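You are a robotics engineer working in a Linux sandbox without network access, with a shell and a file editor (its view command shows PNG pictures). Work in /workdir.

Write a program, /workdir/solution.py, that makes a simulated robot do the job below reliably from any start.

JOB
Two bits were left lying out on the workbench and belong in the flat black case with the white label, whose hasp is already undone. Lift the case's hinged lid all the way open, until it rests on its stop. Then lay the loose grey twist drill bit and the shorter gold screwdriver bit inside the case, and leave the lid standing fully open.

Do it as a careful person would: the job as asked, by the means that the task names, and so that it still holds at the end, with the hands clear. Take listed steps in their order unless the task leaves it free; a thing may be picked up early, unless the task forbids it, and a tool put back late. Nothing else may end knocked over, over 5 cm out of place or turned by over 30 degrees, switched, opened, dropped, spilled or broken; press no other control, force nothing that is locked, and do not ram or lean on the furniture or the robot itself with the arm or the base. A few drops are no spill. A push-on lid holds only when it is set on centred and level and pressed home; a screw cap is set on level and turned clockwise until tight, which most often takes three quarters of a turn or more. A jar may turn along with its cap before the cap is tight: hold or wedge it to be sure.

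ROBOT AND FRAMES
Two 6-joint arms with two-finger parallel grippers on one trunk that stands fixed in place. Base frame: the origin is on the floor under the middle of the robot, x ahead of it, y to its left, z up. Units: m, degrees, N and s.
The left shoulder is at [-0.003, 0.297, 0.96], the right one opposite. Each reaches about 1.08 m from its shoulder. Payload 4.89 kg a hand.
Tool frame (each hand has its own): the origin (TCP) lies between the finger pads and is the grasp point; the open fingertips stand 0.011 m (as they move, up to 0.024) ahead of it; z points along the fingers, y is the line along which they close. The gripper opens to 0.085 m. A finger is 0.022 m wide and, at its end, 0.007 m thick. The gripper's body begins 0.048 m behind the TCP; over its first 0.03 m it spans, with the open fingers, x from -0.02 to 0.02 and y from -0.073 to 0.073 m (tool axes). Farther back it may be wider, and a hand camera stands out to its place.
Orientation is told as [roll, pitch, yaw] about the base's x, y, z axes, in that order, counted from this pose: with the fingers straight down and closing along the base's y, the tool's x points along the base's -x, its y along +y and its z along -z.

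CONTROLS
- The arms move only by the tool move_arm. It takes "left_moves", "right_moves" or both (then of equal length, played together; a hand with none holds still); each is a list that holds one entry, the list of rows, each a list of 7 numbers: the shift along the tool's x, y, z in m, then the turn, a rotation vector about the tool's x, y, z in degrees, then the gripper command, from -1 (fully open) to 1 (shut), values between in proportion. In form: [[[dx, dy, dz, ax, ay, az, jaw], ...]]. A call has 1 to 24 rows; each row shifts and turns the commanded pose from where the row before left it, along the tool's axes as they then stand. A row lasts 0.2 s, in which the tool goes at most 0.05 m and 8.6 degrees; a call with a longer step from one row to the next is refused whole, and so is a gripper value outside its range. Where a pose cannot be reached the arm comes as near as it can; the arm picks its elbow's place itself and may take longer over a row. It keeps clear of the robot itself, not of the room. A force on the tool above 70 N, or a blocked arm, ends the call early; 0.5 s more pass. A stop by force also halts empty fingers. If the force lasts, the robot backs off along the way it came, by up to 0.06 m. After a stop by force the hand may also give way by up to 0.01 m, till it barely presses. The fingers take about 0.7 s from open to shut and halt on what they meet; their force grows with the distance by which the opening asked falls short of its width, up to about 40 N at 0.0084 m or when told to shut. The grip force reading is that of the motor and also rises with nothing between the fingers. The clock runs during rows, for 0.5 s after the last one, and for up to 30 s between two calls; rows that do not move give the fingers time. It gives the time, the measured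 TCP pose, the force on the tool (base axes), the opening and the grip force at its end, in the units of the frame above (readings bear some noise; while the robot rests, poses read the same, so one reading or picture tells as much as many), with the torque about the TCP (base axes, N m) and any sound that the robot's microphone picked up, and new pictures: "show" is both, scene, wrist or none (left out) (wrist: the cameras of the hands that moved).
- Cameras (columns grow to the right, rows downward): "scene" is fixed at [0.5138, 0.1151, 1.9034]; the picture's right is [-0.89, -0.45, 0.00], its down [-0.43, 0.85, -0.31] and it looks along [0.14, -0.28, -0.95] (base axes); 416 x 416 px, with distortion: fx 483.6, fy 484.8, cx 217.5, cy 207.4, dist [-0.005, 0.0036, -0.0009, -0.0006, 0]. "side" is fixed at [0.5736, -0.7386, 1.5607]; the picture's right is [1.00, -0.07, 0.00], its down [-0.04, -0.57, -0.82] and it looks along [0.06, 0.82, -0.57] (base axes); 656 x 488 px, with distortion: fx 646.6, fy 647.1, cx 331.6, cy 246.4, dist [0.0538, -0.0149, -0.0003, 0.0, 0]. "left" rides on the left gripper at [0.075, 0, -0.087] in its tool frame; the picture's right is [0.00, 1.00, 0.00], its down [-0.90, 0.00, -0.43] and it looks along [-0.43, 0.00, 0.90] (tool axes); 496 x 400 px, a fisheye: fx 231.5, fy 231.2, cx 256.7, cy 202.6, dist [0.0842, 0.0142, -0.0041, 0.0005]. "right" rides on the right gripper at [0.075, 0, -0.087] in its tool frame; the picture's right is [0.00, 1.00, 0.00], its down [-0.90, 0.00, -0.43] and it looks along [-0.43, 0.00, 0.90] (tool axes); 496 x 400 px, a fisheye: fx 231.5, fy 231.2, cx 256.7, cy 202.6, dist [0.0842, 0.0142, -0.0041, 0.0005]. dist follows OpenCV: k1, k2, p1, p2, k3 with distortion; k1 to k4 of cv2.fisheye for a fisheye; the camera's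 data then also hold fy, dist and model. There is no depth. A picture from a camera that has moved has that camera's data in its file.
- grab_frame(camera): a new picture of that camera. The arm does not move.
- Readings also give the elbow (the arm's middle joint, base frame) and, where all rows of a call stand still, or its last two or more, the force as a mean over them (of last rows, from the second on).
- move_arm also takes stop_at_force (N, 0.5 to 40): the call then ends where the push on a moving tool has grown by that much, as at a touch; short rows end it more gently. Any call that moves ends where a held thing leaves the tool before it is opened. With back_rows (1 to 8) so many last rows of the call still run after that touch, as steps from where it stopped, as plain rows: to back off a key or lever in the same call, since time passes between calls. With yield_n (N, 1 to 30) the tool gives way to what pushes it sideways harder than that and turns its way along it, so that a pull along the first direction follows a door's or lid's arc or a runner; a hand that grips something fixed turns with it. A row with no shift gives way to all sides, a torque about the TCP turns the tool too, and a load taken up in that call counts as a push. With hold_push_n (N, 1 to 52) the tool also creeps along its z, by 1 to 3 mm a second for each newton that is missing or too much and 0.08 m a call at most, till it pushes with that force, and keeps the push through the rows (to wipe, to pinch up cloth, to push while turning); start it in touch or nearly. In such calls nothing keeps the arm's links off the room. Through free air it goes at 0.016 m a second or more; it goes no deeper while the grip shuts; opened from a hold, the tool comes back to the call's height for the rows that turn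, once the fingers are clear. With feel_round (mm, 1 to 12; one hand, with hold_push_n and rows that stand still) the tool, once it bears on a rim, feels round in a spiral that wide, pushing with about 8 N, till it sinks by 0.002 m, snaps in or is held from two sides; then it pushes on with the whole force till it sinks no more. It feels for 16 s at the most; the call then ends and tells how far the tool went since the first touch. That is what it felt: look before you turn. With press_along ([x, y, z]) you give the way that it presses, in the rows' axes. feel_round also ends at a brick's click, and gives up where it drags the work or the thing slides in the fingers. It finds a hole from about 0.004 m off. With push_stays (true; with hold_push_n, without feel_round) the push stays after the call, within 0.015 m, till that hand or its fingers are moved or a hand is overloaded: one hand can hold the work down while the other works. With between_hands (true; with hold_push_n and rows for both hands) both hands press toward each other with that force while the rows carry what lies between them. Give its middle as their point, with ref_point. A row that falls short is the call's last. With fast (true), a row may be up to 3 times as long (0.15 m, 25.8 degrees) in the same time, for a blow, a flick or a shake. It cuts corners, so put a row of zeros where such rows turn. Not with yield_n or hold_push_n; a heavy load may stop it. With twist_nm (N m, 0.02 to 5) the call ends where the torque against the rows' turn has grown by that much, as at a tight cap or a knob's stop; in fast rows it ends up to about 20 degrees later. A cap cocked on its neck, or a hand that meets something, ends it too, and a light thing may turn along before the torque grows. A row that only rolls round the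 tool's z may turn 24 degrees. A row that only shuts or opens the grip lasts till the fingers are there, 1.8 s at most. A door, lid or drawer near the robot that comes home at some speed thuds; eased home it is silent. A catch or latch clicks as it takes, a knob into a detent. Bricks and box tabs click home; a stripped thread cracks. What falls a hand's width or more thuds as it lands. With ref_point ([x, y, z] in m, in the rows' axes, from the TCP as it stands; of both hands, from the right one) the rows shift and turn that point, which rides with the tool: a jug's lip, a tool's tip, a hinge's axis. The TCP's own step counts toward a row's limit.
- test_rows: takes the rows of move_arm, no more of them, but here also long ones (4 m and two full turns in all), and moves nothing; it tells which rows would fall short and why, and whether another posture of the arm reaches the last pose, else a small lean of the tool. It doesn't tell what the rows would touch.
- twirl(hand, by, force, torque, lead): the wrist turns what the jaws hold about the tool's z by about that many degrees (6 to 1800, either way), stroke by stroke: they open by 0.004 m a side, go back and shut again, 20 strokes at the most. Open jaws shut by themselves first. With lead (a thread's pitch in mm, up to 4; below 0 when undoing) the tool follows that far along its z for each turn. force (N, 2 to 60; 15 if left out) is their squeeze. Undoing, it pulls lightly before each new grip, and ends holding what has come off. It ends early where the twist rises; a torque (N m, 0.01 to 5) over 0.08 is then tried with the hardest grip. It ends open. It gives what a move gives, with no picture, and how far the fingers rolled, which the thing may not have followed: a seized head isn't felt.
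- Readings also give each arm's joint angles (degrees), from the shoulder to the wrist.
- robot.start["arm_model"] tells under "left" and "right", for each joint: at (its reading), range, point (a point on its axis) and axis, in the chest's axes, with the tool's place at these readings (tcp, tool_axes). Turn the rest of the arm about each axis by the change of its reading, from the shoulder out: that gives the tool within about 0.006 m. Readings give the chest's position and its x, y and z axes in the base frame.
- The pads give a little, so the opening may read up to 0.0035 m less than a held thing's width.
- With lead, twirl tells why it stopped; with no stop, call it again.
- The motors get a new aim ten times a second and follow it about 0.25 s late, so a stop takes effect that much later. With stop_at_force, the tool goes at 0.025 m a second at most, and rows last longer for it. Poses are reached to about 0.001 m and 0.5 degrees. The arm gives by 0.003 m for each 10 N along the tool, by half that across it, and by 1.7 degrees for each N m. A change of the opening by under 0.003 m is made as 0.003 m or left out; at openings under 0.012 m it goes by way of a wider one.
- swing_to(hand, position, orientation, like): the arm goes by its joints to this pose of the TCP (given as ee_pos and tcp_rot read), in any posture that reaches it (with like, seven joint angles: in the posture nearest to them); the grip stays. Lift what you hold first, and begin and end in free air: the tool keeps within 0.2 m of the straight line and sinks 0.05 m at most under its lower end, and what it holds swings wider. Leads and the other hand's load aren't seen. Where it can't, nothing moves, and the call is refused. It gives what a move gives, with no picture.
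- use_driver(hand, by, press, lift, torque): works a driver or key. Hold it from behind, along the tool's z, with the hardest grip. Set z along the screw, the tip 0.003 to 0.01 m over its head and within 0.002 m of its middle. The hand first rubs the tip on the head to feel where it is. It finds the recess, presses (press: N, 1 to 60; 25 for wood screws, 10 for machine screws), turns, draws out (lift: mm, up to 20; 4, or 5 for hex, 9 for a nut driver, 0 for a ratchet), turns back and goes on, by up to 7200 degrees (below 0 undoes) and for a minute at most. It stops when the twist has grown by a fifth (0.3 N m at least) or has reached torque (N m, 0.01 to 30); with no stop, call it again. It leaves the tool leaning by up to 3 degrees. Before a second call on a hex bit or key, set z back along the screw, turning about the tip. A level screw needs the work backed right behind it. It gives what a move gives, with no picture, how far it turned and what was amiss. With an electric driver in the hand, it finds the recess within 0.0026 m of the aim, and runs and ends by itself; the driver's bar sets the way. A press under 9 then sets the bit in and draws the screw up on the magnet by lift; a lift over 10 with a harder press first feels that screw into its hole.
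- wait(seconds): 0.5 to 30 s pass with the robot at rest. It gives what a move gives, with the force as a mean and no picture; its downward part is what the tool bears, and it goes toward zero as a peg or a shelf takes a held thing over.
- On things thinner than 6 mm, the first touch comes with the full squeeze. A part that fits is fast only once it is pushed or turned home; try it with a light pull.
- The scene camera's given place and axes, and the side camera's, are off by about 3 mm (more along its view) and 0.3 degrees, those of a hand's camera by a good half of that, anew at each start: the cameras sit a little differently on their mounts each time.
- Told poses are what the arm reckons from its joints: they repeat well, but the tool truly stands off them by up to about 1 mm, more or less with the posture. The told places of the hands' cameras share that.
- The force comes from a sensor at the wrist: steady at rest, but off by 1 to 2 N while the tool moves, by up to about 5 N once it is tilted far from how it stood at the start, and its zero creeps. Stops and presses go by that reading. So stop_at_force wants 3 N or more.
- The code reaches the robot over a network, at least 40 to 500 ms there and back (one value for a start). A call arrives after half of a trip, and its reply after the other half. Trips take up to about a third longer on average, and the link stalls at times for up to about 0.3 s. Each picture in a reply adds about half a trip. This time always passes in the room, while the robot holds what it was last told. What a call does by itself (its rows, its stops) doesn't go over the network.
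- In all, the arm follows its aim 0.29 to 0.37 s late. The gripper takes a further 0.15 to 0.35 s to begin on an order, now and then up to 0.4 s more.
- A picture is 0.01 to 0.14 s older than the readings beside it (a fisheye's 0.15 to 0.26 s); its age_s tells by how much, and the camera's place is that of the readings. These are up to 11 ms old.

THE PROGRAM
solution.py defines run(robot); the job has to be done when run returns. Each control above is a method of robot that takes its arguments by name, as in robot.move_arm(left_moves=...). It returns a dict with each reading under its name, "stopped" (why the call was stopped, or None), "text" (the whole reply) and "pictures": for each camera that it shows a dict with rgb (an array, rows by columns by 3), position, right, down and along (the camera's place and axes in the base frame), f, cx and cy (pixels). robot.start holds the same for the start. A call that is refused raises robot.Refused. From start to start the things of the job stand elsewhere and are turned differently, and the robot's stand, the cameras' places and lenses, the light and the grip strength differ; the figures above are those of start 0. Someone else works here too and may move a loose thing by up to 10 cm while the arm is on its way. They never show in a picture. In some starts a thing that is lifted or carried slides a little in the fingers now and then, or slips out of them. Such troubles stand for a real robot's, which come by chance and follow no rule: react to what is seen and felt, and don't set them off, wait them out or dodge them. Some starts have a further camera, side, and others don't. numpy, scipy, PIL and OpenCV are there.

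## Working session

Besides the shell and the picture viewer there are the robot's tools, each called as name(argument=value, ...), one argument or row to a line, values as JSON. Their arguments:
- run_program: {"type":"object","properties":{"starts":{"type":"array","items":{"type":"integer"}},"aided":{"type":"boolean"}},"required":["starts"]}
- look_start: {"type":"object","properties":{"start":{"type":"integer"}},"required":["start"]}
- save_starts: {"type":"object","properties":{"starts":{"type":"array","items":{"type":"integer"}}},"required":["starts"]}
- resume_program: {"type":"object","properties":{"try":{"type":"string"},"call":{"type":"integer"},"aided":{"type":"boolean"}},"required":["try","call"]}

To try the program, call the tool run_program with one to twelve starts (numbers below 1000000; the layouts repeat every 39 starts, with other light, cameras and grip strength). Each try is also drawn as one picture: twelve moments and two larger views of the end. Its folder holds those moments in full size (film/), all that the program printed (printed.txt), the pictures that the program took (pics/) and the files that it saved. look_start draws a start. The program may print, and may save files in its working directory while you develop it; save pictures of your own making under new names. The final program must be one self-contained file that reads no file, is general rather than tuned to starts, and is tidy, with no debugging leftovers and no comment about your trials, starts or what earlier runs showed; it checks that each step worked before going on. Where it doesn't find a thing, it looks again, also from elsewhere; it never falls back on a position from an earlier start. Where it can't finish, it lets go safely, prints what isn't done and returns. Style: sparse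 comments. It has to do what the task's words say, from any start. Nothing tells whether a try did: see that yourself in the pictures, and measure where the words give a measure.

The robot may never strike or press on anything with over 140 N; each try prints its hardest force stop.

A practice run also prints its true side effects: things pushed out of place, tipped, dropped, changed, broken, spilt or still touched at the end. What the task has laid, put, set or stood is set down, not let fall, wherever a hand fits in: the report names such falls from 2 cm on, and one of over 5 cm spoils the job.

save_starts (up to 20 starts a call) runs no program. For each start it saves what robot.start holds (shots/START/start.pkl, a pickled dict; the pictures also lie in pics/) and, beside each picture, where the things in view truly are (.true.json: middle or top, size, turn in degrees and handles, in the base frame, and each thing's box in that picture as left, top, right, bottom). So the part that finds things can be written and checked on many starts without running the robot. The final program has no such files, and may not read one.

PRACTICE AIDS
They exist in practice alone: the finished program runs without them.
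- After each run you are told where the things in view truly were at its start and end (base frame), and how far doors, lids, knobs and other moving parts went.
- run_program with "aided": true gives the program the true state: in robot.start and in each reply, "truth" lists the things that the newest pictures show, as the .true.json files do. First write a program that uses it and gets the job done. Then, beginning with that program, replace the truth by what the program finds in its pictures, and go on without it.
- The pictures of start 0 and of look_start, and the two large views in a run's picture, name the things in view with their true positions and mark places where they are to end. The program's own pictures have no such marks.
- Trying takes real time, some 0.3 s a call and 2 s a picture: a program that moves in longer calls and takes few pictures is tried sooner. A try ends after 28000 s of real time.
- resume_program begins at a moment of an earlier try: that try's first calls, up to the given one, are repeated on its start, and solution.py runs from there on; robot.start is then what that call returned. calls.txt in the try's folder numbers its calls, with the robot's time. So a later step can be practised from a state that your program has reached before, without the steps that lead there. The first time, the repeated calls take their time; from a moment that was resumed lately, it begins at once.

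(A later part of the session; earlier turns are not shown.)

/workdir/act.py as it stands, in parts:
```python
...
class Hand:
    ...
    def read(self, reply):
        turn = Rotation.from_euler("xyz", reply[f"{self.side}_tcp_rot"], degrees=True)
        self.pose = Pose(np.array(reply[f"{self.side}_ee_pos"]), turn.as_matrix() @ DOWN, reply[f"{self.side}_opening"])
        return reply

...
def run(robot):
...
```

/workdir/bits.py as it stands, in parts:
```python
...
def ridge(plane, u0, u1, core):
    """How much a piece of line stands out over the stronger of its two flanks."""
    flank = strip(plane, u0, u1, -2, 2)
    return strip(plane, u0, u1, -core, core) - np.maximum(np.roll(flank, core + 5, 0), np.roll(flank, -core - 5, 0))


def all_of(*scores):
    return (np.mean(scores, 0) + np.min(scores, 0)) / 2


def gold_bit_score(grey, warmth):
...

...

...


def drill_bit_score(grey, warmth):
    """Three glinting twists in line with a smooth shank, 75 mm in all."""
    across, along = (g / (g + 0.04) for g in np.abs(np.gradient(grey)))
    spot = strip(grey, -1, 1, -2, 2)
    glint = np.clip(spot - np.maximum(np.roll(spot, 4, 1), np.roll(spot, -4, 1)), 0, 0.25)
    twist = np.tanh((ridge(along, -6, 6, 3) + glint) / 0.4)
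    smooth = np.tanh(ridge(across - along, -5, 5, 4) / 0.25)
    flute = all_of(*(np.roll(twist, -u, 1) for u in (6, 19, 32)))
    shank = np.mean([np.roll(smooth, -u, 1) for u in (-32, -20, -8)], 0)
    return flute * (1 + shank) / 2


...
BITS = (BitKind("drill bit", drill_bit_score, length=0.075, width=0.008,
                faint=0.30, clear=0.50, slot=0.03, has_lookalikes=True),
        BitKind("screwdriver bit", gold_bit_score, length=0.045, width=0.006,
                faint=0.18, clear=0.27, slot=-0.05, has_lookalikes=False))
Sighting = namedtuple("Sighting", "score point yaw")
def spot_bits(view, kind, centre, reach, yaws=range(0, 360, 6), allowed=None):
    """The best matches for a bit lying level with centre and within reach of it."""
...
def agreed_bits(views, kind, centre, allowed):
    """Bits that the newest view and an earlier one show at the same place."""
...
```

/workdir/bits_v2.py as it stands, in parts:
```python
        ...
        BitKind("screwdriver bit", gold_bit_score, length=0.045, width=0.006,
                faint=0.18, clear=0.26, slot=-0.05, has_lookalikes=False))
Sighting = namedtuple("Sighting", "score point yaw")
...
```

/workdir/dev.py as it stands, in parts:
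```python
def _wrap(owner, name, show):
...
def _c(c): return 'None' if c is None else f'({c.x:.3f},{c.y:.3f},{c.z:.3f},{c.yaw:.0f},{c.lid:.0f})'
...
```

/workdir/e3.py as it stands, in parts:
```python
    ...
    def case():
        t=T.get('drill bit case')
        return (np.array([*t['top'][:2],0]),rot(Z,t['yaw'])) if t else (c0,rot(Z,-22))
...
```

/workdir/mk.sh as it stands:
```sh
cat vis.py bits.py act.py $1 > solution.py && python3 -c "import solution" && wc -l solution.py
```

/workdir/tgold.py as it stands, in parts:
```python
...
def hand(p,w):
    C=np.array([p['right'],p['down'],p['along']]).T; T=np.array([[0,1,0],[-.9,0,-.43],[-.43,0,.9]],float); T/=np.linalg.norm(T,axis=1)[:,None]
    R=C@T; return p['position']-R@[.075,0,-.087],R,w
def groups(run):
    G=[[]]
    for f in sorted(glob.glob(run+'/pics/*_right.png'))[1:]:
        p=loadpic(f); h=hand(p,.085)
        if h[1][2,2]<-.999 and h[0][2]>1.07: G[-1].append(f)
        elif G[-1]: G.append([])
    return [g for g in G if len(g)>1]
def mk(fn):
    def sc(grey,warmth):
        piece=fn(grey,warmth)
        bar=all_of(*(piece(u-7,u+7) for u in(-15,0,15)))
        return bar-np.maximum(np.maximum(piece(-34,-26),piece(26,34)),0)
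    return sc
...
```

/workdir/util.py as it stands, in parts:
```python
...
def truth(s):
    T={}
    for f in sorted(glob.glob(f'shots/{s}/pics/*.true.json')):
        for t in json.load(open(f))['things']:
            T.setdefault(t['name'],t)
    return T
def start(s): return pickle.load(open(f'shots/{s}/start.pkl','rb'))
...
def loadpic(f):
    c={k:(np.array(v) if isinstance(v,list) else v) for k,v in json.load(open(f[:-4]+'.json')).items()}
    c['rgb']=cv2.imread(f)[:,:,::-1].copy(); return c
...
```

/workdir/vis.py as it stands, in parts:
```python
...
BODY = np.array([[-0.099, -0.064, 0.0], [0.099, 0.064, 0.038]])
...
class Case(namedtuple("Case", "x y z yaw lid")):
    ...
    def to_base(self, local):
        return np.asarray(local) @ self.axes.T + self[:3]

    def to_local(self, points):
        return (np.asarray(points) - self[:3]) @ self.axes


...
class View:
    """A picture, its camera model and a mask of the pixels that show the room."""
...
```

```bash
cd /workdir && python3 - <<'E'
s=open('bits.py').read()
a=s.index('def gold_bit_score'); b=s.index('def drill_bit_score')
s=s[:a]+'''def gold_bit_score(grey, warmth):
    """A warm bar with sharp sides, 45 mm long, that does not go on beyond its ends."""
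    across = np.abs(np.gradient(grey, axis=0))
    sides = across / (across + 0.04)

    def piece(u0, u1):
        return ridge(warmth, u0, u1, 2) * (0.3 + 3 * np.maximum(ridge(sides, u0, u1, 4), 0))

    bar = all_of(*(piece(u - 7, u + 7) for u in (-15, 0, 15)))
    return bar - np.maximum(np.maximum(piece(-34, -26), piece(26, 34)), 0)


'''+s[b:]
s=s.replace('faint=0.18, clear=0.26','faint=0.18, clear=0.27')
open('bits.py','w').write(s)
E
sh mk.sh dev.py
cat > tgold3.py <<'E'
exec(open('tgold.py').read().split("def mk(fn)")[0])
kind=BITS[1]
def job(run):
    s=int(run.split('start')[1])%39; T=truth(s); c=np.array(T['drill bit case lid']['centre']); case=Case(c[0],c[1]+.001,.9,-22,110)
    t=np.array(T['driver bit']['centre']); G=groups(run); out=[]; inc=[]
    def outside(P): return (np.abs(case.to_local(P)[...,:2])>BODY[1,:2]).any(-1)
    for g in [G[0]]+[g for g in G[1:] if len(g)>2]:
        P=[loadpic(f) for f in g]; views=[View(p,hand(p,.085)) for p in P]
        for i in range(1,len(g)):
            centre=np.r_[hand(P[i],.085)[0][:2],.903]
            for b in agreed_bits(views[:i+1],kind._replace(faint=.1),centre,outside):
                out.append((round(float(b.score),2),bool(np.linalg.norm(b.point-t)<.02),run[5:],i,*np.round((b.point-case[:3])[:2],2).tolist()))
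    n=0
    for f in sorted(glob.glob(run+'/pics/*_right.png'))[1:]:
        p=loadpic(f); h=hand(p,.05); l=case.to_local(h[0])
        if np.linalg.norm(l-(.02,-.02,.16))<.008:
            def al(P): a,b,_=np.abs(np.moveaxis(case.to_local(P),-1,0)); return (a<.095)&(b<.06)
            inc.append((round(spot_bits(View(p,h),kind,case.to_base((0,0,.008)),.11,case.yaw+np.arange(0,360,6),al)[0].score,2),run[5:],n)); n+=1
    return out,inc
if __name__=='__main__':
    runs={}
    for r in sorted(glob.glob('runs/01[1-9]_*')+glob.glob('runs/02*_start*')):
        if groups(r): runs[r.split('start')[1]]=r
    R=Pool(2).map(job,list(runs.values()))
    A=sum((r[0] for r in R),[]); I=sum((r[1] for r in R),[])
    print('at start place',sorted(a for a in A if a[1])[:8])
    print('elsewhere',sorted((a for a in A if not a[1]),reverse=True)[:22])
    print('in case',[i[0] for i in sorted(I)])
    print([i for i in sorted(I) if .15<i[0]<.8])
E
time python3 tgold3.py
```

```text
782 solution.py
at start place [(0.26, True, '020_start37', 1, -0.17, 0.08), (0.28, True, '020_start37', 1, -0.17, 0.08), (0.31, True, '016_start8', 5, -0.18, 0.15), (0.36, True, '016_start8', 3, -0.19, 0.15), (0.37, True, '017_start9', 1, -0.16, 0.05), (0.37, True, '017_start9', 1, -0.16, 0.05), (0.39, True, '020_start37', 2, -0.17, 0.08), (0.4, True, '013_start17', 1, -0.17, 0.09)]
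elsewhere [(0.77, False, '019_start32', 2, -0.12, 0.03), (0.45, False, '019_start32', 1, -0.12, 0.03), (0.36, False, '017_start1', 2, -0.12, 0.06), (0.35, False, '027_start101', 2, -0.21, 0.13), (0.35, False, '011_start5', 2, -0.11, 0.15), (0.19, False, '020_start102', 1, -0.13, 0.18), (0.18, False, '027_start268', 1, -0.18, 0.17), (0.16, False, '027_start268', 1, -0.1, 0.16), (0.15, False, '019_start32', 1, -0.26, -0.28), (0.14, False, '027_start268', 1, -0.15, 0.07), (0.14, False, '027_start254', 2, -0.0, 0.08), (0.14, False, '019_start36', 2, 0.05, 0.06), (0.14, False, '019_start31', 2, 0.03, 0.07), (0.14, False, '018_start13', 2, 0.04, 0.06), (0.14, False, '013_start24', 1, -0.13, 0.18), (0.13, False, '019_start32', 1, -0.04, -0.22), (0.13, False, '018_start13', 2, -0.01, 0.09), (0.12, False, '027_start268', 1, -0.14, 0.21), (0.12, False, '027_start213', 1, -0.04, -0.21), (0.12, False, '020_start37', 2, -0.18, 0.17), (0.12, False, '020_start102', 1, -0.05, -0.21), (0.12, False, '020_start102', 1, -0.18, 0.07)]
in case [0.06, 0.07, 0.07, 0.07, 0.07, 0.08, 0.08, 0.08, 0.08, 0.08, 0.08, 0.09, 0.09, 0.09, 0.1, 0.1, 0.1, 0.12, 0.14, 0.15, 0.15, 0.16, 0.17, 0.25, 1.01, 1.14, 1.19, 1.24, 1.27, 1.33, 1.35, 1.37, 1.39, 1.42, 1.51, 1.54, 1.55, 1.59, 1.64, 1.66, 1.67, 1.75]
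[(0.16, '027_start268', 0), (0.17, '020_start102', 0), (0.25, '027_start101', 0)]
real	2m43.233s
user	4m11.132s
sys	0m16.065s
```

```bash
cd /workdir && cat runs/017_start1/printed.txt runs/011_start5/printed.txt runs/019_start32/printed.txt; sed -i 's/faint=0.18, clear=0.27/faint=0.18, clear=0.25/' bits.py; sh mk.sh dev.py; python3 -c "
from util import *
for s in (1,5,32): print(s,np.round(np.array(truth(s)['driver bit']['centre'])-truth(s)['drill bit case lid']['centre'],2),truth(s)['drill bit case lid']['centre'])"
```

```text
g1 L62 L109 (0.74,0.605,-0.110,72) g1 DROP[-0.043 -0.081] LAYFAIL L110 (0.65,0.729,-0.066,2) g1 g-0 L110 in2 (0.56,0.621,0.107,56) g-0 DROP[-0.117  0.007] LAYFAIL L110 (0.45,0.698,0.059,193) g1 STOP[ is now the measured one [ 0. -1.  0.] op0.0] EMPTY L110 (0.30,0.689,0.061,169) g1 g1 L110 in L110 Done: the lid stands open and both bits lie in the case.
case(0.752,0.002,0.901,-22,0) lid61 lid111 (0.73,0.547,-0.111,299) h0.58 gap-1 pick=True/0.0079 gap1 in=True None (0.45,0.566,0.118,315) h0.59 gap-1 pick=False/0.0281 lid108 None (0.34,0.645,0.156,147) h0.64 gap-1 pick=True/0.0065 gap1 in=True lid109 Done: the lid stands open and both bits lie in the case.
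g0 L62 L109 (0.75,0.647,-0.171,269) g1 DROP[-0.036 -0.075] LAYFAIL L110 (0.71,0.806,-0.136,176) g1 g0 L109 in (0.37,0.688,0.029,120) g-0 DROP[-0.107  0.001] LAYFAIL L110 (0.54,0.732,-0.014,112) g1 g-0 L109 in L110 Done: the lid stands open and both bits lie in the case.
782 solution.py
1 [-0.19  0.1  -0.04] [0.805, 0.004, 0.945]
5 [-0.19  0.11 -0.04] [0.755, 0.004, 0.945]
32 [-0.17  0.08 -0.04] [0.855, -0.046, 0.945]
```

```bash
cd /workdir && cat > dev_noside.py <<'E'
_run = run
def run(robot):
    robot.start["pictures"].pop("side", None)
    print('cams', list(robot.start["pictures"]), end=' ')
    _run(robot)
_wrap(globals(), 'find_shut_case', lambda r, *a: 'F' + _c(r))
E
sh mk.sh "dev.py dev_noside.py"
```

```text
788 solution.py
```

run_program(
  starts=[203,219,286,37],
)

```text
start 203: the program ran to its end; ended at 168 s after 75 calls; force stops 0; side effects: none; picture: runs/028_start203/film.png
truly, at the start (base frame, m): drill bit case lid middle [0.855, -0.046, 0.945], turned to 0.2 degrees (shut 0.0, open 110.0); drill bit middle [0.652, -0.139, 0.904], turned -28.0 degrees; drill bit case top [0.855, -0.045, 0.905], turned -22.0 degrees; driver bit middle [0.674, 0.108, 0.902], turned -11.0 degrees; long treated stud middle [0.704, 0.275, 1.101], turned -1.0 degrees
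truly, at the end (base frame, m): drill bit case lid middle [0.892, 0.043, 0.999], turned to 110.0 degrees (shut 0.0, open 110.0); drill bit middle [0.881, -0.052, 0.909], turned -22.0 degrees; drill bit case top [0.855, -0.043, 0.905], turned -22.0 degrees; driver bit middle [0.813, -0.024, 0.908], turned -23.0 degrees; long treated stud middle [0.704, 0.275, 1.101], turned -1.0 degrees
truly, parts that move: drill bit case lid turns from 0 (shut) to 110 (open) degrees: 0.2 at the start, -0 to 110 on the way, 110 at the end; drill bit case hasp turns from 0 (shut) to 80 (open) degrees: 80 at the start, 80 to 80 on the way, 80 at the end; steel hinge leaf turns from 0 (shut) to 175 (open) degrees: 0 at the start, 0 to 0 on the way, 0 at the end
cams ['scene', 'right', 'left'] FNone F(0.869,-0.040,0.887,-22,0) F(0.854,-0.043,0.899,-22,0) g-1 L63 L109 (0.68,0.653,-0.139,331) g1 g0 L109 in (0.47,0.669,0.110,351) g-0 g1 L109 in L110 Done: the lid stands open and both bits lie in the case.

start 219: the program ran to its end; ended at 198 s after 88 calls; force stops 0; side effects: none; picture: runs/028_start219/film.png
truly, at the start (base frame, m): drill bit case lid middle [0.755, 0.004, 0.945], turned to 0.2 degrees (shut 0.0, open 110.0); drill bit middle [0.564, -0.071, 0.904], turned -39.0 degrees; drill bit case top [0.755, 0.005, 0.905], turned -22.0 degrees; driver bit middle [0.593, 0.174, 0.902], turned 36.0 degrees; long treated stud middle [0.604, 0.325, 1.101], turned -1.0 degrees; insulating tape roll middle [0.625, -0.155, 0.909], turned 0.0 degrees; exterior wood glue bottle middle [0.722, -0.305, 1.01], turned -50.0 degrees; spray gun cup middle [0.723, 0.252, 0.952], turned -30.0 degrees; pine offcut middle [0.71, 0.155, 0.916], turned -20.0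 degrees; drill bit case hasp middle [0.723, -0.074, 0.946], turned to 80.0 degrees (shut 0.0, open 80.0); maple offcut middle [0.705, -0.21, 0.906], turned -30.0 degrees
truly, at the end (base frame, m): drill bit case lid middle [0.791, 0.092, 0.999], turned to 110.0 degrees (shut 0.0, open 110.0); drill bit middle [0.782, -0.006, 0.909], turned -23.0 degrees; drill bit case top [0.755, 0.006, 0.905], turned -22.0 degrees; driver bit middle [0.712, 0.024, 0.908], turned -23.0 degrees; long treated stud middle [0.604, 0.325, 1.101], turned -1.0 degrees; insulating tape roll middle [0.625, -0.155, 0.909], turned 0.0 degrees; exterior wood glue bottle middle [0.722, -0.305, 1.01], turned -50.0 degrees; maple offcut middle [0.705, -0.21, 0.906], turned -30.0 degrees
truly, parts that move: drill bit case lid turns from 0 (shut) to 110 (open) degrees: 0.2 at the start, -0 to 110 on the way, 110 at the end; drill bit case hasp turns from 0 (shut) to 80 (open) degrees: 80 at the start, 80 to 80 on the way, 80 at the end; steel hinge leaf turns from 0 (shut) to 175 (open) degrees: 0 at the start, 0 to 0 on the way, 0 at the end
cams ['scene', 'right', 'left'] FNone F(0.764,0.008,0.894,-23,0) F(0.757,0.007,0.898,-22,0) g2 L62 L109 (0.72,0.567,-0.069,319) g1 g0 L110 in (0.65,0.591,0.170,37) g-0 EMPTY L110 (0.77,0.609,0.076,30) g-0 g0 L111 in L110 Done: the lid stands open and both bits lie in the case.

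start 286: the program ran to its end; ended at 155 s after 73 calls; force stops 0; side effects: none; picture: runs/028_start286/film.png
truly, at the start (base frame, m): drill bit case lid middle [0.755, 0.004, 0.945], turned to 0.2 degrees (shut 0.0, open 110.0); drill bit middle [0.61, -0.08, 0.904], turned 90.0 degrees; drill bit case top [0.755, 0.005, 0.905], turned -22.0 degrees; driver bit middle [0.572, 0.119, 0.902], turned 83.0 degrees; long treated stud middle [0.604, 0.325, 1.101], turned -1.0 degrees; insulating tape roll middle [0.625, -0.155, 0.909], turned 0.0 degrees; exterior wood glue bottle middle [0.722, -0.305, 1.01], turned -50.0 degrees; spray gun cup middle [0.723, 0.252, 0.952], turned -30.0 degrees; pine offcut middle [0.71, 0.155, 0.916], turned -20.0 degrees; drill bit case hasp middle [0.723, -0.074, 0.946], turned to 80.0 degrees (shut 0.0, open 80.0); maple offcut middle [0.705, -0.21, 0.906], turned -30.0 degrees
truly, at the end (base frame, m): drill bit case lid middle [0.792, 0.092, 0.999], turned to 110.0 degrees (shut 0.0, open 110.0); drill bit middle [0.785, -0.007, 0.909], turned -23.0 degrees; drill bit case top [0.755, 0.006, 0.905], turned -23.0 degrees; driver bit middle [0.713, 0.024, 0.908], turned -23.0 degrees; long treated stud middle [0.604, 0.325, 1.101], turned -1.0 degrees; insulating tape roll middle [0.625, -0.155, 0.909], turned 0.0 degrees; exterior wood glue bottle middle [0.722, -0.305, 1.01], turned -50.0 degrees; maple offcut middle [0.705, -0.21, 0.906], turned -30.0 degrees
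truly, parts that move: drill bit case lid turns from 0 (shut) to 110 (open) degrees: 0.2 at the start, -0 to 110 on the way, 110 at the end; drill bit case hasp turns from 0 (shut) to 80 (open) degrees: 80 at the start, 80 to 80 on the way, 80 at the end; steel hinge leaf turns from 0 (shut) to 175 (open) degrees: 0 at the start, 0 to 0 on the way, 0 at the end
cams ['scene', 'right', 'left'] FNone F(0.764,0.008,0.896,-22,0) F(0.754,0.006,0.902,-22,0) g-3 L64 L109 (0.78,0.611,-0.084,90) g1 g0 L109 in (1.14,0.571,0.113,264) g-0 g0 L109 in L111 Done: the lid stands open and both bits lie in the case.

start 37: the program ran to its end; ended at 195 s after 87 calls; force stops 0; side effects: none; picture: runs/028_start37/film.png
truly, at the start (base frame, m): drill bit case lid middle [0.805, 0.054, 0.945], turned to 0.2 degrees (shut 0.0, open 110.0); drill bit middle [0.609, -0.025, 0.904], turned 10.0 degrees; drill bit case top [0.805, 0.055, 0.905], turned -22.0 degrees; driver bit middle [0.638, 0.138, 0.902], turned -18.0 degrees; long treated stud middle [0.654, 0.375, 1.101], turned -1.0 degrees; spray gun cup middle [0.773, 0.302, 0.952], turned -30.0 degrees; pine offcut middle [0.76, 0.205, 0.916], turned -20.0 degrees; insulating tape roll middle [0.675, -0.105, 0.909], turned 0.0 degrees; exterior wood glue bottle middle [0.772, -0.255, 1.01], turned -50.0 degrees; drill bit case hasp middle [0.773, -0.024, 0.946], turned to 80.0 degrees (shut 0.0, open 80.0); drill bit case middle [0.805, 0.055, 0.919], turned -22.0 degrees
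truly, at the end (base frame, m): drill bit case lid middle [0.841, 0.142, 0.999], turned to 110.0 degrees (shut 0.0, open 110.0); drill bit middle [0.831, 0.042, 0.909], turned -23.0 degrees; drill bit case top [0.805, 0.056, 0.905], turned -23.0 degrees; driver bit middle [0.762, 0.071, 0.908], turned -23.0 degrees; long treated stud middle [0.654, 0.375, 1.101], turned -1.0 degrees; insulating tape roll middle [0.675, -0.105, 0.909], turned 0.0 degrees; exterior wood glue bottle middle [0.772, -0.255, 1.01], turned -50.0 degrees
truly, parts that move: drill bit case lid turns from 0 (shut) to 110 (open) degrees: 0.2 at the start, -0 to 110 on the way, 110 at the end; drill bit case hasp turns from 0 (shut) to 80 (open) degrees: 80 at the start, 80 to 80 on the way, 80 at the end; steel hinge leaf turns from 0 (shut) to 175 (open) degrees: 0 at the start, 0 to 0 on the way, 0 at the end
cams ['scene', 'right', 'left'] F(0.800,0.053,0.895,-22,0) F(0.803,0.055,0.898,-22,0) g1 L62 L110 (0.62,0.606,-0.026,9) g1 g0 L110 in (0.27,0.633,0.136,158) g0 STOP[ is now the measured one [-29.  15.   0.] op0.0] LAYFAIL L110 (0.32,0.653,0.122,160) g-0 g0 L110 in L110 Done: the lid stands open and both bits lie in the case.
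```

```bash
cd /workdir && sh mk.sh && awk 'length>120' solution.py; python3 -m pyflakes solution.py 2>&1 | head; python3 -m pycodestyle --max-line-length=120 solution.py 2>&1 | head; grep -nE 'print|open\(|truth|pickle|json|#' solution.py; python3 - <<'E'
import ast,re
src=open('solution.py').read(); t=ast.parse(src)
names=[n.name for n in ast.walk(t) if isinstance(n,(ast.FunctionDef,ast.ClassDef))]+[x.id for n in t.body if isinstance(n,ast.Assign) for g in n.targets for x in ast.walk(g) if isinstance(x,ast.Name)]+[a.asname or a.name for n in t.body if isinstance(n,(ast.Import,ast.ImportFrom)) for a in n.names]
print('unused:',[n for n in names if len(re.findall(r'\b'+n+r'\b',src))<2])
E
sed -n 56,72p solution.py; sed -n 228,262p solution.py; cp solution.py final_candidate1.py
```

```text
752 solution.py
python3.13: No module named pyflakes
python3.13: No module named pycodestyle
14:# The shut hand as balls (x, y, z, radius) in the tool frame: a finger with its links; camera and wrist.
21:# Where to take a bit (0 its middle, -1 and 1 its ends) and with what opening, in order of choice.
24:# Case frame: origin on the bench under its middle, x along the hinge, y toward it.
31:STOCK_ROW = 0.028  # the case's own drill bits lie in two rows, this far from its middle
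164:    """Turn a shut case round if need be: the label's long line of print is on the hasp's side."""
747:        print("Stopped:", trouble)
752:    print("Not done: " + "; ".join(undone) if undone else "Done: the lid stands open and both bits lie in the case.")
unused: []


def log_tones(rgb):
    """Log colours; the more of the picture is burnt out, the more its light tones are spread."""
    burnt = min(float(np.mean(rgb > 250)) / 0.4, 1)
    return np.log(rgb + 12) - burnt * np.log(320 - rgb)


class View:
    """A picture, its camera model and a mask of the pixels that show the room."""

    def __init__(self, picture, hand=None):
        self.cam = picture
        self.position = np.asarray(picture["position"], float)
        self.axes = np.array([picture[k] for k in ("right", "down", "along")], float)
        self.log = log_tones(np.asarray(picture["rgb"], np.float32))
        rows, cols = np.indices(self.log.shape[:2])


def fit_case(view, guess, spread):
    """Shrinking random search for the case's pose and lid angle; gives (support, case)."""
    rng = np.random.default_rng(0)
    mean, cov = np.array(guess, float), np.diag(np.square(spread)) + 1e-14 * np.eye(5)
    for blur in (3.0,) * 2 + (1.6,) * 3 + (0.8,) * 7:
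        poses = np.vstack([mean, rng.multivariate_normal(mean, cov, 300)])
        poses[:, 4] = np.maximum(poses[:, 4], 0)
        support = edge_support(poses, visible_edges(Case(*mean), view), view, blur)
        elite = poses[np.argsort(-support)[:25]]
        mean, cov = elite[:10].mean(0), 0.2 * cov + 0.8 * np.cov(elite.T)
    return support.max(), Case(*mean)


def find_shut_case(view, centre, half):
    support, case = max(fit_case(view, guess, (0.006, 0.006, 0.007, 3, 0))
                        for guess in spot_labels(view, centre, half))
    return case if support > 0.45 else None


def track_case(view, case):
    """Measure a case that was seen before, and its lid; None if it is not within about 10 cm."""
    def refine(guess):
        return max(fit_case(view, guess._replace(lid=lid), (0.005, 0.005, 0, 2, 8 if lid else 0))
                   for lid in (0, 20, 45, 65, 90, LID_STOP))

    support, found = refine(case)
    if support > FAIR_FIT:
        return found
    wide = sorted(fit_case(view, case._replace(x=case.x + dx, y=case.y + dy), (0.02, 0.02, 0, 10, 0))
                  for dx, dy in product((-0.09, -0.045, 0, 0.045, 0.09), repeat=2))
    support, found = max(refine(guess) for _, guess in wide[-2:])
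    return found if support > FIRM_FIT else None
```

run_program(
  starts=[1000,1001,1002,1003,1004,1005,1006,1007,1008,1009,1010,1011],
)

```text
start 1000: the program ran to its end; ended at 154 s after 71 calls; force stops 0; side effects: none; picture: runs/029_start1000/film.png
truly, at the start (base frame, m): drill bit case lid middle [0.805, 0.054, 0.945], turned to 0.2 degrees (shut 0.0, open 110.0); drill bit middle [0.604, -0.034, 0.904], turned 144.0 degrees; drill bit case top [0.805, 0.055, 0.905], turned -22.0 degrees; driver bit middle [0.647, 0.148, 0.902], turned 27.0 degrees; long treated stud middle [0.654, 0.375, 1.101], turned -1.0 degrees; spray gun cup middle [0.773, 0.302, 0.952], turned -30.0 degrees; insulating tape roll middle [0.675, -0.105, 0.909], turned 0.0 degrees; pine offcut middle [0.76, 0.205, 0.916], turned -20.0 degrees; exterior wood glue bottle middle [0.772, -0.255, 1.01], turned -50.0 degrees; drill bit case hasp middle [0.773, -0.024, 0.946], turned to 80.0 degrees (shut 0.0, open 80.0); maple offcut middle [0.755, -0.16, 0.906], turned -30.0 degrees
truly, at the end (base frame, m): drill bit case lid middle [0.842, 0.142, 0.999], turned to 110.0 degrees (shut 0.0, open 110.0); drill bit middle [0.83, 0.044, 0.909], turned 156.0 degrees; drill bit case top [0.805, 0.057, 0.905], turned -23.0 degrees; driver bit middle [0.762, 0.075, 0.908], turned -23.0 degrees; insulating tape roll middle [0.675, -0.105, 0.909], turned 0.0 degrees; long treated stud middle [0.654, 0.375, 1.101], turned -1.0 degrees; exterior wood glue bottle middle [0.772, -0.255, 1.01], turned -50.0 degrees; maple offcut middle [0.755, -0.16, 0.906], turned -30.0 degrees
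truly, parts that move: drill bit case lid turns from 0 (shut) to 110 (open) degrees: 0.2 at the start, -0 to 110 on the way, 110 at the end; drill bit case hasp turns from 0 (shut) to 80 (open) degrees: 80 at the start, 80 to 80 on the way, 80 at the end; steel hinge leaf turns from 0 (shut) to 175 (open) degrees: 0 at the start, 0 to 0 on the way, 0 at the end
Done: the lid stands open and both bits lie in the case.

start 1001: the program ran to its end; ended at 190 s after 86 calls; force stops 0; side effects: none; picture: runs/029_start1001/film.png
truly, at the start (base frame, m): drill bit case lid middle [0.805, -0.046, 0.945], turned to 0.2 degrees (shut 0.0, open 110.0); drill bit middle [0.61, -0.126, 0.904], turned -46.0 degrees; drill bit case top [0.805, -0.045, 0.905], turned -22.0 degrees; driver bit middle [0.651, 0.039, 0.902], turned -97.0 degrees; long treated stud middle [0.654, 0.275, 1.101], turned -1.0 degrees
truly, at the end (base frame, m): drill bit case lid middle [0.841, 0.042, 0.999], turned to 110.0 degrees (shut 0.0, open 110.0); drill bit middle [0.828, -0.055, 0.909], turned -22.0 degrees; drill bit case top [0.805, -0.044, 0.905], turned -22.0 degrees; driver bit middle [0.757, -0.026, 0.908], turned 157.0 degrees; long treated stud middle [0.654, 0.275, 1.101], turned -1.0 degrees
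truly, parts that move: drill bit case lid turns from 0 (shut) to 110 (open) degrees: 0.2 at the start, -0 to 110 on the way, 110 at the end; drill bit case hasp turns from 0 (shut) to 80 (open) degrees: 80 at the start, 80 to 80 on the way, 80 at the end; steel hinge leaf turns from 0 (shut) to 175 (open) degrees: 0 at the start, 0 to 0 on the way, 0 at the end
Done: the lid stands open and both bits lie in the case.

start 1002: the program ran to its end; ended at 177 s after 71 calls; force stops 0; side effects: none; picture: runs/029_start1002/film.png
truly, at the start (base frame, m): drill bit case lid middle [0.755, 0.004, 0.945], turned to 0.2 degrees (shut 0.0, open 110.0); drill bit middle [0.571, -0.074, 0.904], turned 152.0 degrees; drill bit case top [0.755, 0.005, 0.905], turned -22.0 degrees; driver bit middle [0.574, 0.169, 0.902], turned -89.0 degrees; long treated stud middle [0.604, 0.325, 1.101], turned -1.0 degrees; spray gun cup middle [0.723, 0.252, 0.952], turned -30.0 degrees; pine offcut middle [0.71, 0.155, 0.916], turned -20.0 degrees; insulating tape roll middle [0.625, -0.155, 0.909], turned 0.0 degrees; exterior wood glue bottle middle [0.722, -0.305, 1.01], turned -50.0 degrees; drill bit case hasp middle [0.723, -0.074, 0.946], turned to 80.0 degrees (shut 0.0, open 80.0); maple offcut middle [0.705, -0.21, 0.906], turned -30.0 degrees
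truly, at the end (base frame, m): drill bit case lid middle [0.791, 0.092, 0.999], turned to 110.0 degrees (shut 0.0, open 110.0); drill bit middle [0.78, -0.005, 0.909], turned 157.0 degrees; drill bit case top [0.755, 0.006, 0.905], turned -22.0 degrees; driver bit middle [0.699, 0.029, 0.908], turned 157.0 degrees; long treated stud middle [0.604, 0.325, 1.101], turned -1.0 degrees; insulating tape roll middle [0.625, -0.155, 0.909], turned 0.0 degrees; exterior wood glue bottle middle [0.722, -0.305, 1.01], turned -50.0 degrees; maple offcut middle [0.705, -0.21, 0.906], turned -30.0 degrees
truly, parts that move: drill bit case lid turns from 0 (shut) to 110 (open) degrees: 0.2 at the start, -0 to 110 on the way, 110 at the end; drill bit case hasp turns from 0 (shut) to 80 (open) degrees: 80 at the start, 80 to 80 on the way, 80 at the end; steel hinge leaf turns from 0 (shut) to 175 (open) degrees: 0 at the start, 0 to 0 on the way, 0 at the end
Done: the lid stands open and both bits lie in the case.

start 1003: the program ran to its end; ended at 192 s after 86 calls; force stops 0; side effects: none; picture: runs/029_start1003/film.png
truly, at the start (base frame, m): drill bit case lid middle [0.805, 0.004, 0.945], turned to 0.2 degrees (shut 0.0, open 110.0); drill bit middle [0.66, -0.08, 0.904], turned 90.0 degrees; drill bit case top [0.805, 0.005, 0.905], turned -22.0 degrees; driver bit middle [0.623, 0.115, 0.902], turned 20.0 degrees; long treated stud middle [0.654, 0.325, 1.101], turned -1.0 degrees
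truly, at the end (base frame, m): drill bit case lid middle [0.841, 0.092, 0.999], turned to 110.0 degrees (shut 0.0, open 110.0); drill bit middle [0.833, -0.007, 0.909], turned -23.0 degrees; drill bit case top [0.805, 0.006, 0.905], turned -23.0 degrees; driver bit middle [0.759, 0.023, 0.908], turned -23.0 degrees; long treated stud middle [0.654, 0.325, 1.101], turned -1.0 degrees
truly, parts that move: drill bit case lid turns from 0 (shut) to 110 (open) degrees: 0.2 at the start, -0 to 110 on the way, 110 at the end; drill bit case hasp turns from 0 (shut) to 80 (open) degrees: 80 at the start, 80 to 80 on the way, 80 at the end; steel hinge leaf turns from 0 (shut) to 175 (open) degrees: 0 at the start, 0 to 0 on the way, 0 at the end
Done: the lid stands open and both bits lie in the case.

start 1004: the program ran to its end; ended at 209 s after 88 calls; force stops 0; side effects: none; picture: runs/029_start1004/film.png
truly, at the start (base frame, m): drill bit case lid middle [0.755, 0.004, 0.945], turned to 0.2 degrees (shut 0.0, open 110.0); drill bit middle [0.61, -0.08, 0.904], turned 90.0 degrees; drill bit case top [0.755, 0.005, 0.905], turned -22.0 degrees; driver bit middle [0.578, 0.137, 0.902], turned -41.0 degrees; long treated stud middle [0.604, 0.325, 1.101], turned -1.0 degrees; insulating tape roll middle [0.625, -0.155, 0.909], turned 0.0 degrees; spray gun cup middle [0.723, 0.252, 0.952], turned -30.0 degrees; exterior wood glue bottle middle [0.722, -0.305, 1.01], turned -50.0 degrees; pine offcut middle [0.71, 0.155, 0.916], turned -20.0 degrees; drill bit case hasp middle [0.723, -0.074, 0.946], turned to 80.0 degrees (shut 0.0, open 80.0); maple offcut middle [0.705, -0.21, 0.906], turned -30.0 degrees
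truly, at the end (base frame, m): drill bit case lid middle [0.792, 0.092, 0.999], turned to 110.0 degrees (shut 0.0, open 110.0); drill bit middle [0.781, -0.006, 0.909], turned -22.0 degrees; drill bit case top [0.755, 0.006, 0.905], turned -23.0 degrees; driver bit middle [0.71, 0.024, 0.908], turned -23.0 degrees; long treated stud middle [0.604, 0.325, 1.101], turned -1.0 degrees; insulating tape roll middle [0.625, -0.155, 0.909], turned 0.0 degrees; exterior wood glue bottle middle [0.722, -0.305, 1.01], turned -50.0 degrees; maple offcut middle [0.705, -0.21, 0.906], turned -30.0 degrees; drill bit middle [0.702, -0.004, 0.909], turned -23.0 degrees
truly, parts that move: drill bit case lid turns from 0 (shut) to 110 (open) degrees: 0.2 at the start, -0 to 110 on the way, 110 at the end; drill bit case hasp turns from 0 (shut) to 80 (open) degrees: 80 at the start, 80 to 80 on the way, 80 at the end; steel hinge leaf turns from 0 (shut) to 175 (open) degrees: 0 at the start, 0 to 0 on the way, 0 at the end
Done: the lid stands open and both bits lie in the case.

start 1005: the program ran to its end; ended at 159 s after 71 calls; force stops 0; side effects: none; picture: runs/029_start1005/film.png
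truly, at the start (base frame, m): drill bit case lid middle [0.805, 0.054, 0.945], turned to 0.2 degrees (shut 0.0, open 110.0); drill bit middle [0.605, -0.033, 0.904], turned 148.0 degrees; drill bit case top [0.805, 0.055, 0.905], turned -22.0 degrees; driver bit middle [0.656, 0.123, 0.903], turned 87.0 degrees; insulating tape roll middle [0.675, -0.105, 0.909], turned 0.0 degrees; exterior wood glue bottle middle [0.772, -0.255, 1.01], turned -50.0 degrees; long treated stud middle [0.654, 0.375, 1.101], turned -1.0 degrees
truly, at the end (base frame, m): drill bit case lid middle [0.841, 0.141, 0.999], turned to 110.0 degrees (shut 0.0, open 110.0); drill bit middle [0.827, 0.045, 0.909], turned 157.0 degrees; drill bit case top [0.805, 0.056, 0.905], turned -22.0 degrees; driver bit middle [0.761, 0.074, 0.908], turned -22.0 degrees; long treated stud middle [0.654, 0.375, 1.101], turned -1.0 degrees; insulating tape roll middle [0.675, -0.105, 0.909], turned 0.0 degrees; exterior wood glue bottle middle [0.772, -0.255, 1.01], turned -50.0 degrees
truly, parts that move: drill bit case lid turns from 0 (shut) to 110 (open) degrees: 0.2 at the start, -0 to 110 on the way, 110 at the end; drill bit case hasp turns from 0 (shut) to 80 (open) degrees: 80 at the start, 80 to 80 on the way, 80 at the end; steel hinge leaf turns from 0 (shut) to 175 (open) degrees: 0 at the start, 0 to 0 on the way, 0 at the end
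Done: the lid stands open and both bits lie in the case.

start 1006: the program ran to its end; ended at 207 s after 86 calls; force stops 0; side effects: none; picture: runs/029_start1006/film.png
truly, at the start (base frame, m): drill bit case lid middle [0.805, -0.046, 0.945], turned to 0.2 degrees (shut 0.0, open 110.0); drill bit middle [0.615, -0.117, 0.904], turned 152.0 degrees; drill bit case top [0.805, -0.045, 0.905], turned -22.0 degrees; driver bit middle [0.642, 0.112, 0.902], turned 72.0 degrees; long treated stud middle [0.654, 0.275, 1.101], turned -1.0 degrees; spray gun cup middle [0.773, 0.202, 0.952], turned -30.0 degrees; pine offcut middle [0.76, 0.105, 0.916], turned -20.0 degrees
truly, at the end (base frame, m): drill bit case lid middle [0.841, 0.042, 0.999], turned to 110.0 degrees (shut 0.0, open 110.0); drill bit middle [0.829, -0.055, 0.909], turned 157.0 degrees; drill bit case top [0.805, -0.044, 0.905], turned -23.0 degrees; driver bit middle [0.761, -0.027, 0.908], turned -23.0 degrees; long treated stud middle [0.654, 0.275, 1.101], turned -1.0 degrees
truly, parts that move: drill bit case lid turns from 0 (shut) to 110 (open) degrees: 0.2 at the start, -0 to 110 on the way, 110 at the end; drill bit case hasp turns from 0 (shut) to 80 (open) degrees: 80 at the start, 80 to 80 on the way, 80 at the end; steel hinge leaf turns from 0 (shut) to 175 (open) degrees: 0 at the start, 0 to 0 on the way, 0 at the end
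Done: the lid stands open and both bits lie in the case.

start 1007: the program ran to its end; ended at 182 s after 71 calls; force stops 0; side effects: none; picture: runs/029_start1007/film.png
truly, at the start (base frame, m): drill bit case lid middle [0.855, -0.046, 0.945], turned to 0.2 degrees (shut 0.0, open 110.0); drill bit middle [0.645, -0.165, 0.904], turned -91.0 degrees; drill bit case top [0.855, -0.045, 0.905], turned -22.0 degrees; driver bit middle [0.685, 0.034, 0.902], turned 120.0 degrees; long treated stud middle [0.704, 0.275, 1.101], turned -1.0 degrees
truly, at the end (base frame, m): drill bit case lid middle [0.891, 0.042, 0.999], turned to 110.0 degrees (shut 0.0, open 110.0); drill bit middle [0.884, -0.055, 0.909], turned 158.0 degrees; drill bit case top [0.855, -0.044, 0.905], turned -22.0 degrees; driver bit middle [0.807, -0.024, 0.908], turned 158.0 degrees; long treated stud middle [0.704, 0.275, 1.101], turned -1.0 degrees
truly, parts that move: drill bit case lid turns from 0 (shut) to 110 (open) degrees: 0.2 at the start, -0 to 110 on the way, 110 at the end; drill bit case hasp turns from 0 (shut) to 80 (open) degrees: 80 at the start, 80 to 80 on the way, 80 at the end; steel hinge leaf turns from 0 (shut) to 175 (open) degrees: 0 at the start, 0 to 0 on the way, 0 at the end
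Done: the lid stands open and both bits lie in the case.

start 1008: the program ran to its end; ended at 169 s after 73 calls; force stops 0; side effects: none; picture: runs/029_start1008/film.png
truly, at the start (base frame, m): drill bit case lid middle [0.805, 0.004, 0.945], turned to 0.2 degrees (shut 0.0, open 110.0); drill bit middle [0.598, -0.083, 0.904], turned 67.0 degrees; drill bit case top [0.805, 0.005, 0.905], turned -22.0 degrees; driver bit middle [0.618, 0.14, 0.902], turned 159.0 degrees; long treated stud middle [0.654, 0.325, 1.101], turned -1.0 degrees; spray gun cup middle [0.773, 0.252, 0.952], turned -30.0 degrees; pine offcut middle [0.76, 0.155, 0.916], turned -20.0 degrees
truly, at the end (base frame, m): drill bit case lid middle [0.841, 0.091, 0.999], turned to 110.0 degrees (shut 0.0, open 110.0); drill bit middle [0.832, -0.01, 0.909], turned -22.0 degrees; drill bit case top [0.805, 0.005, 0.905], turned -22.0 degrees; driver bit middle [0.75, 0.026, 0.908], turned 157.0 degrees; long treated stud middle [0.654, 0.325, 1.101], turned -1.0 degrees
truly, parts that move: drill bit case lid turns from 0 (shut) to 110 (open) degrees: 0.2 at the start, -0 to 110 on the way, 110 at the end; drill bit case hasp turns from 0 (shut) to 80 (open) degrees: 80 at the start, 80 to 80 on the way, 80 at the end; steel hinge leaf turns from 0 (shut) to 175 (open) degrees: 0 at the start, 0 to 0 on the way, 0 at the end
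Done: the lid stands open and both bits lie in the case.

start 1009: the program ran to its end; ended at 183 s after 71 calls; force stops 0; side effects: none; picture: runs/029_start1009/film.png
truly, at the start (base frame, m): drill bit case lid middle [0.805, 0.004, 0.945], turned to 0.2 degrees (shut 0.0, open 110.0); drill bit middle [0.611, -0.062, 0.904], turned -75.0 degrees; drill bit case top [0.805, 0.005, 0.905], turned -22.0 degrees; driver bit middle [0.649, 0.15, 0.902], turned -144.0 degrees; long treated stud middle [0.654, 0.325, 1.101], turned -1.0 degrees; spray gun cup middle [0.773, 0.252, 0.952], turned -30.0 degrees; pine offcut middle [0.76, 0.155, 0.916], turned -20.0 degrees; insulating tape roll middle [0.675, -0.155, 0.909], turned 0.0 degrees; exterior wood glue bottle middle [0.772, -0.305, 1.01], turned -50.0 degrees
truly, at the end (base frame, m): drill bit case lid middle [0.841, 0.091, 0.999], turned to 110.0 degrees (shut 0.0, open 110.0); drill bit middle [0.838, -0.011, 0.909], turned 158.0 degrees; drill bit case top [0.805, 0.005, 0.905], turned -22.0 degrees; driver bit middle [0.756, 0.023, 0.908], turned 158.0 degrees; long treated stud middle [0.654, 0.325, 1.101], turned -1.0 degrees; insulating tape roll middle [0.675, -0.155, 0.909], turned 0.0 degrees; exterior wood glue bottle middle [0.772, -0.305, 1.01], turned -50.0 degrees
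truly, parts that move: drill bit case lid turns from 0 (shut) to 110 (open) degrees: 0.2 at the start, -0 to 110 on the way, 110 at the end; drill bit case hasp turns from 0 (shut) to 80 (open) degrees: 80 at the start, 80 to 80 on the way, 80 at the end; steel hinge leaf turns from 0 (shut) to 175 (open) degrees: 0 at the start, 0 to 0 on the way, 0 at the end
Done: the lid stands open and both bits lie in the case.

start 1010: the program ran to its end; ended at 173 s after 71 calls; force stops 0; side effects: none; picture: runs/029_start1010/film.png
truly, at the start (base frame, m): drill bit case lid middle [0.755, 0.004, 0.945], turned to 0.2 degrees (shut 0.0, open 110.0); drill bit middle [0.559, -0.097, 0.904], turned -79.0 degrees; drill bit case top [0.755, 0.005, 0.905], turned -22.0 degrees; driver bit middle [0.585, 0.092, 0.902], turned 110.0 degrees; long treated stud middle [0.604, 0.325, 1.101], turned -1.0 degrees; spray gun cup middle [0.723, 0.252, 0.952], turned -30.0 degrees; pine offcut middle [0.71, 0.155, 0.916], turned -20.0 degrees; insulating tape roll middle [0.625, -0.155, 0.909], turned 0.0 degrees; exterior wood glue bottle middle [0.722, -0.305, 1.01], turned -50.0 degrees
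truly, at the end (base frame, m): drill bit case lid middle [0.791, 0.092, 0.999], turned to 110.0 degrees (shut 0.0, open 110.0); drill bit middle [0.782, -0.007, 0.909], turned 157.0 degrees; drill bit case top [0.755, 0.006, 0.905], turned -22.0 degrees; driver bit middle [0.71, 0.023, 0.908], turned -22.0 degrees; long treated stud middle [0.604, 0.325, 1.101], turned -1.0 degrees; insulating tape roll middle [0.625, -0.155, 0.909], turned 0.0 degrees; exterior wood glue bottle middle [0.722, -0.305, 1.01], turned -50.0 degrees
truly, parts that move: drill bit case lid turns from 0 (shut) to 110 (open) degrees: 0.2 at the start, -0 to 110 on the way, 110 at the end; drill bit case hasp turns from 0 (shut) to 80 (open) degrees: 80 at the start, 80 to 80 on the way, 80 at the end; steel hinge leaf turns from 0 (shut) to 175 (open) degrees: 0 at the start, 0 to 0 on the way, 0 at the end
Done: the lid stands open and both bits lie in the case.

start 1011: the program ran to its end; ended at 158 s after 71 calls; force stops 0; side effects: none; picture: runs/029_start1011/film.png
truly, at the start (base frame, m): drill bit case lid middle [0.805, 0.004, 0.945], turned to 0.2 degrees (shut 0.0, open 110.0); drill bit middle [0.599, -0.059, 0.904], turned 126.0 degrees; drill bit case top [0.805, 0.005, 0.905], turned -22.0 degrees; driver bit middle [0.66, 0.061, 0.903], turned 90.0 degrees; long treated stud middle [0.654, 0.325, 1.101], turned -1.0 degrees
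truly, at the end (base frame, m): drill bit case lid middle [0.841, 0.092, 0.999], turned to 110.0 degrees (shut 0.0, open 110.0); drill bit middle [0.829, -0.006, 0.909], turned 156.0 degrees; drill bit case top [0.805, 0.006, 0.905], turned -23.0 degrees; driver bit middle [0.764, 0.023, 0.908], turned -22.0 degrees; long treated stud middle [0.654, 0.325, 1.101], turned -1.0 degrees
truly, parts that move: drill bit case lid turns from 0 (shut) to 110 (open) degrees: 0.2 at the start, -0 to 110 on the way, 110 at the end; drill bit case hasp turns from 0 (shut) to 80 (open) degrees: 80 at the start, 80 to 80 on the way, 80 at the end; steel hinge leaf turns from 0 (shut) to 175 (open) degrees: 0 at the start, 0 to 0 on the way, 0 at the end
Done: the lid stands open and both bits lie in the case.
```

```bash
cd /workdir; ls runs/029_start1001 runs/029_start1001/film | head -30; sed -n 28,50p runs/029_start1001/calls.txt | cut -c1-200
```

```text
runs/029_start1001:
calls.txt
film
film.png
pics
printed.txt
solution.py

runs/029_start1001/film:
00_0s.png
01_11s.png
02_26s.png
03_44s.png
04_61s.png
05_75s.png
06_93s.png
07_107s.png
08_123s.png
09_154s.png
10_171s.png
11_190s.png
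28 65.3 s move_arm
29 68.6 s move_arm
30 69.6 s move_arm
31 71.2 s move_arm
32 72.7 s move_arm
33 74.9 s move_arm
34 76.7 s move_arm
35 76.8 s grab_frame
36 78.8 s move_arm
37 80.6 s move_arm
38 80.7 s grab_frame
39 82.1 s move_arm
40 82.2 s grab_frame
41 83.7 s test_rows
42 92.6 s move_arm
43 97.4 s move_arm
44 101.0 s move_arm
45 102.0 s move_arm
46 103.5 s move_arm
47 105.3 s move_arm
48 107.5 s move_arm
49 111.9 s move_arm
50 115.4 s move_arm
```

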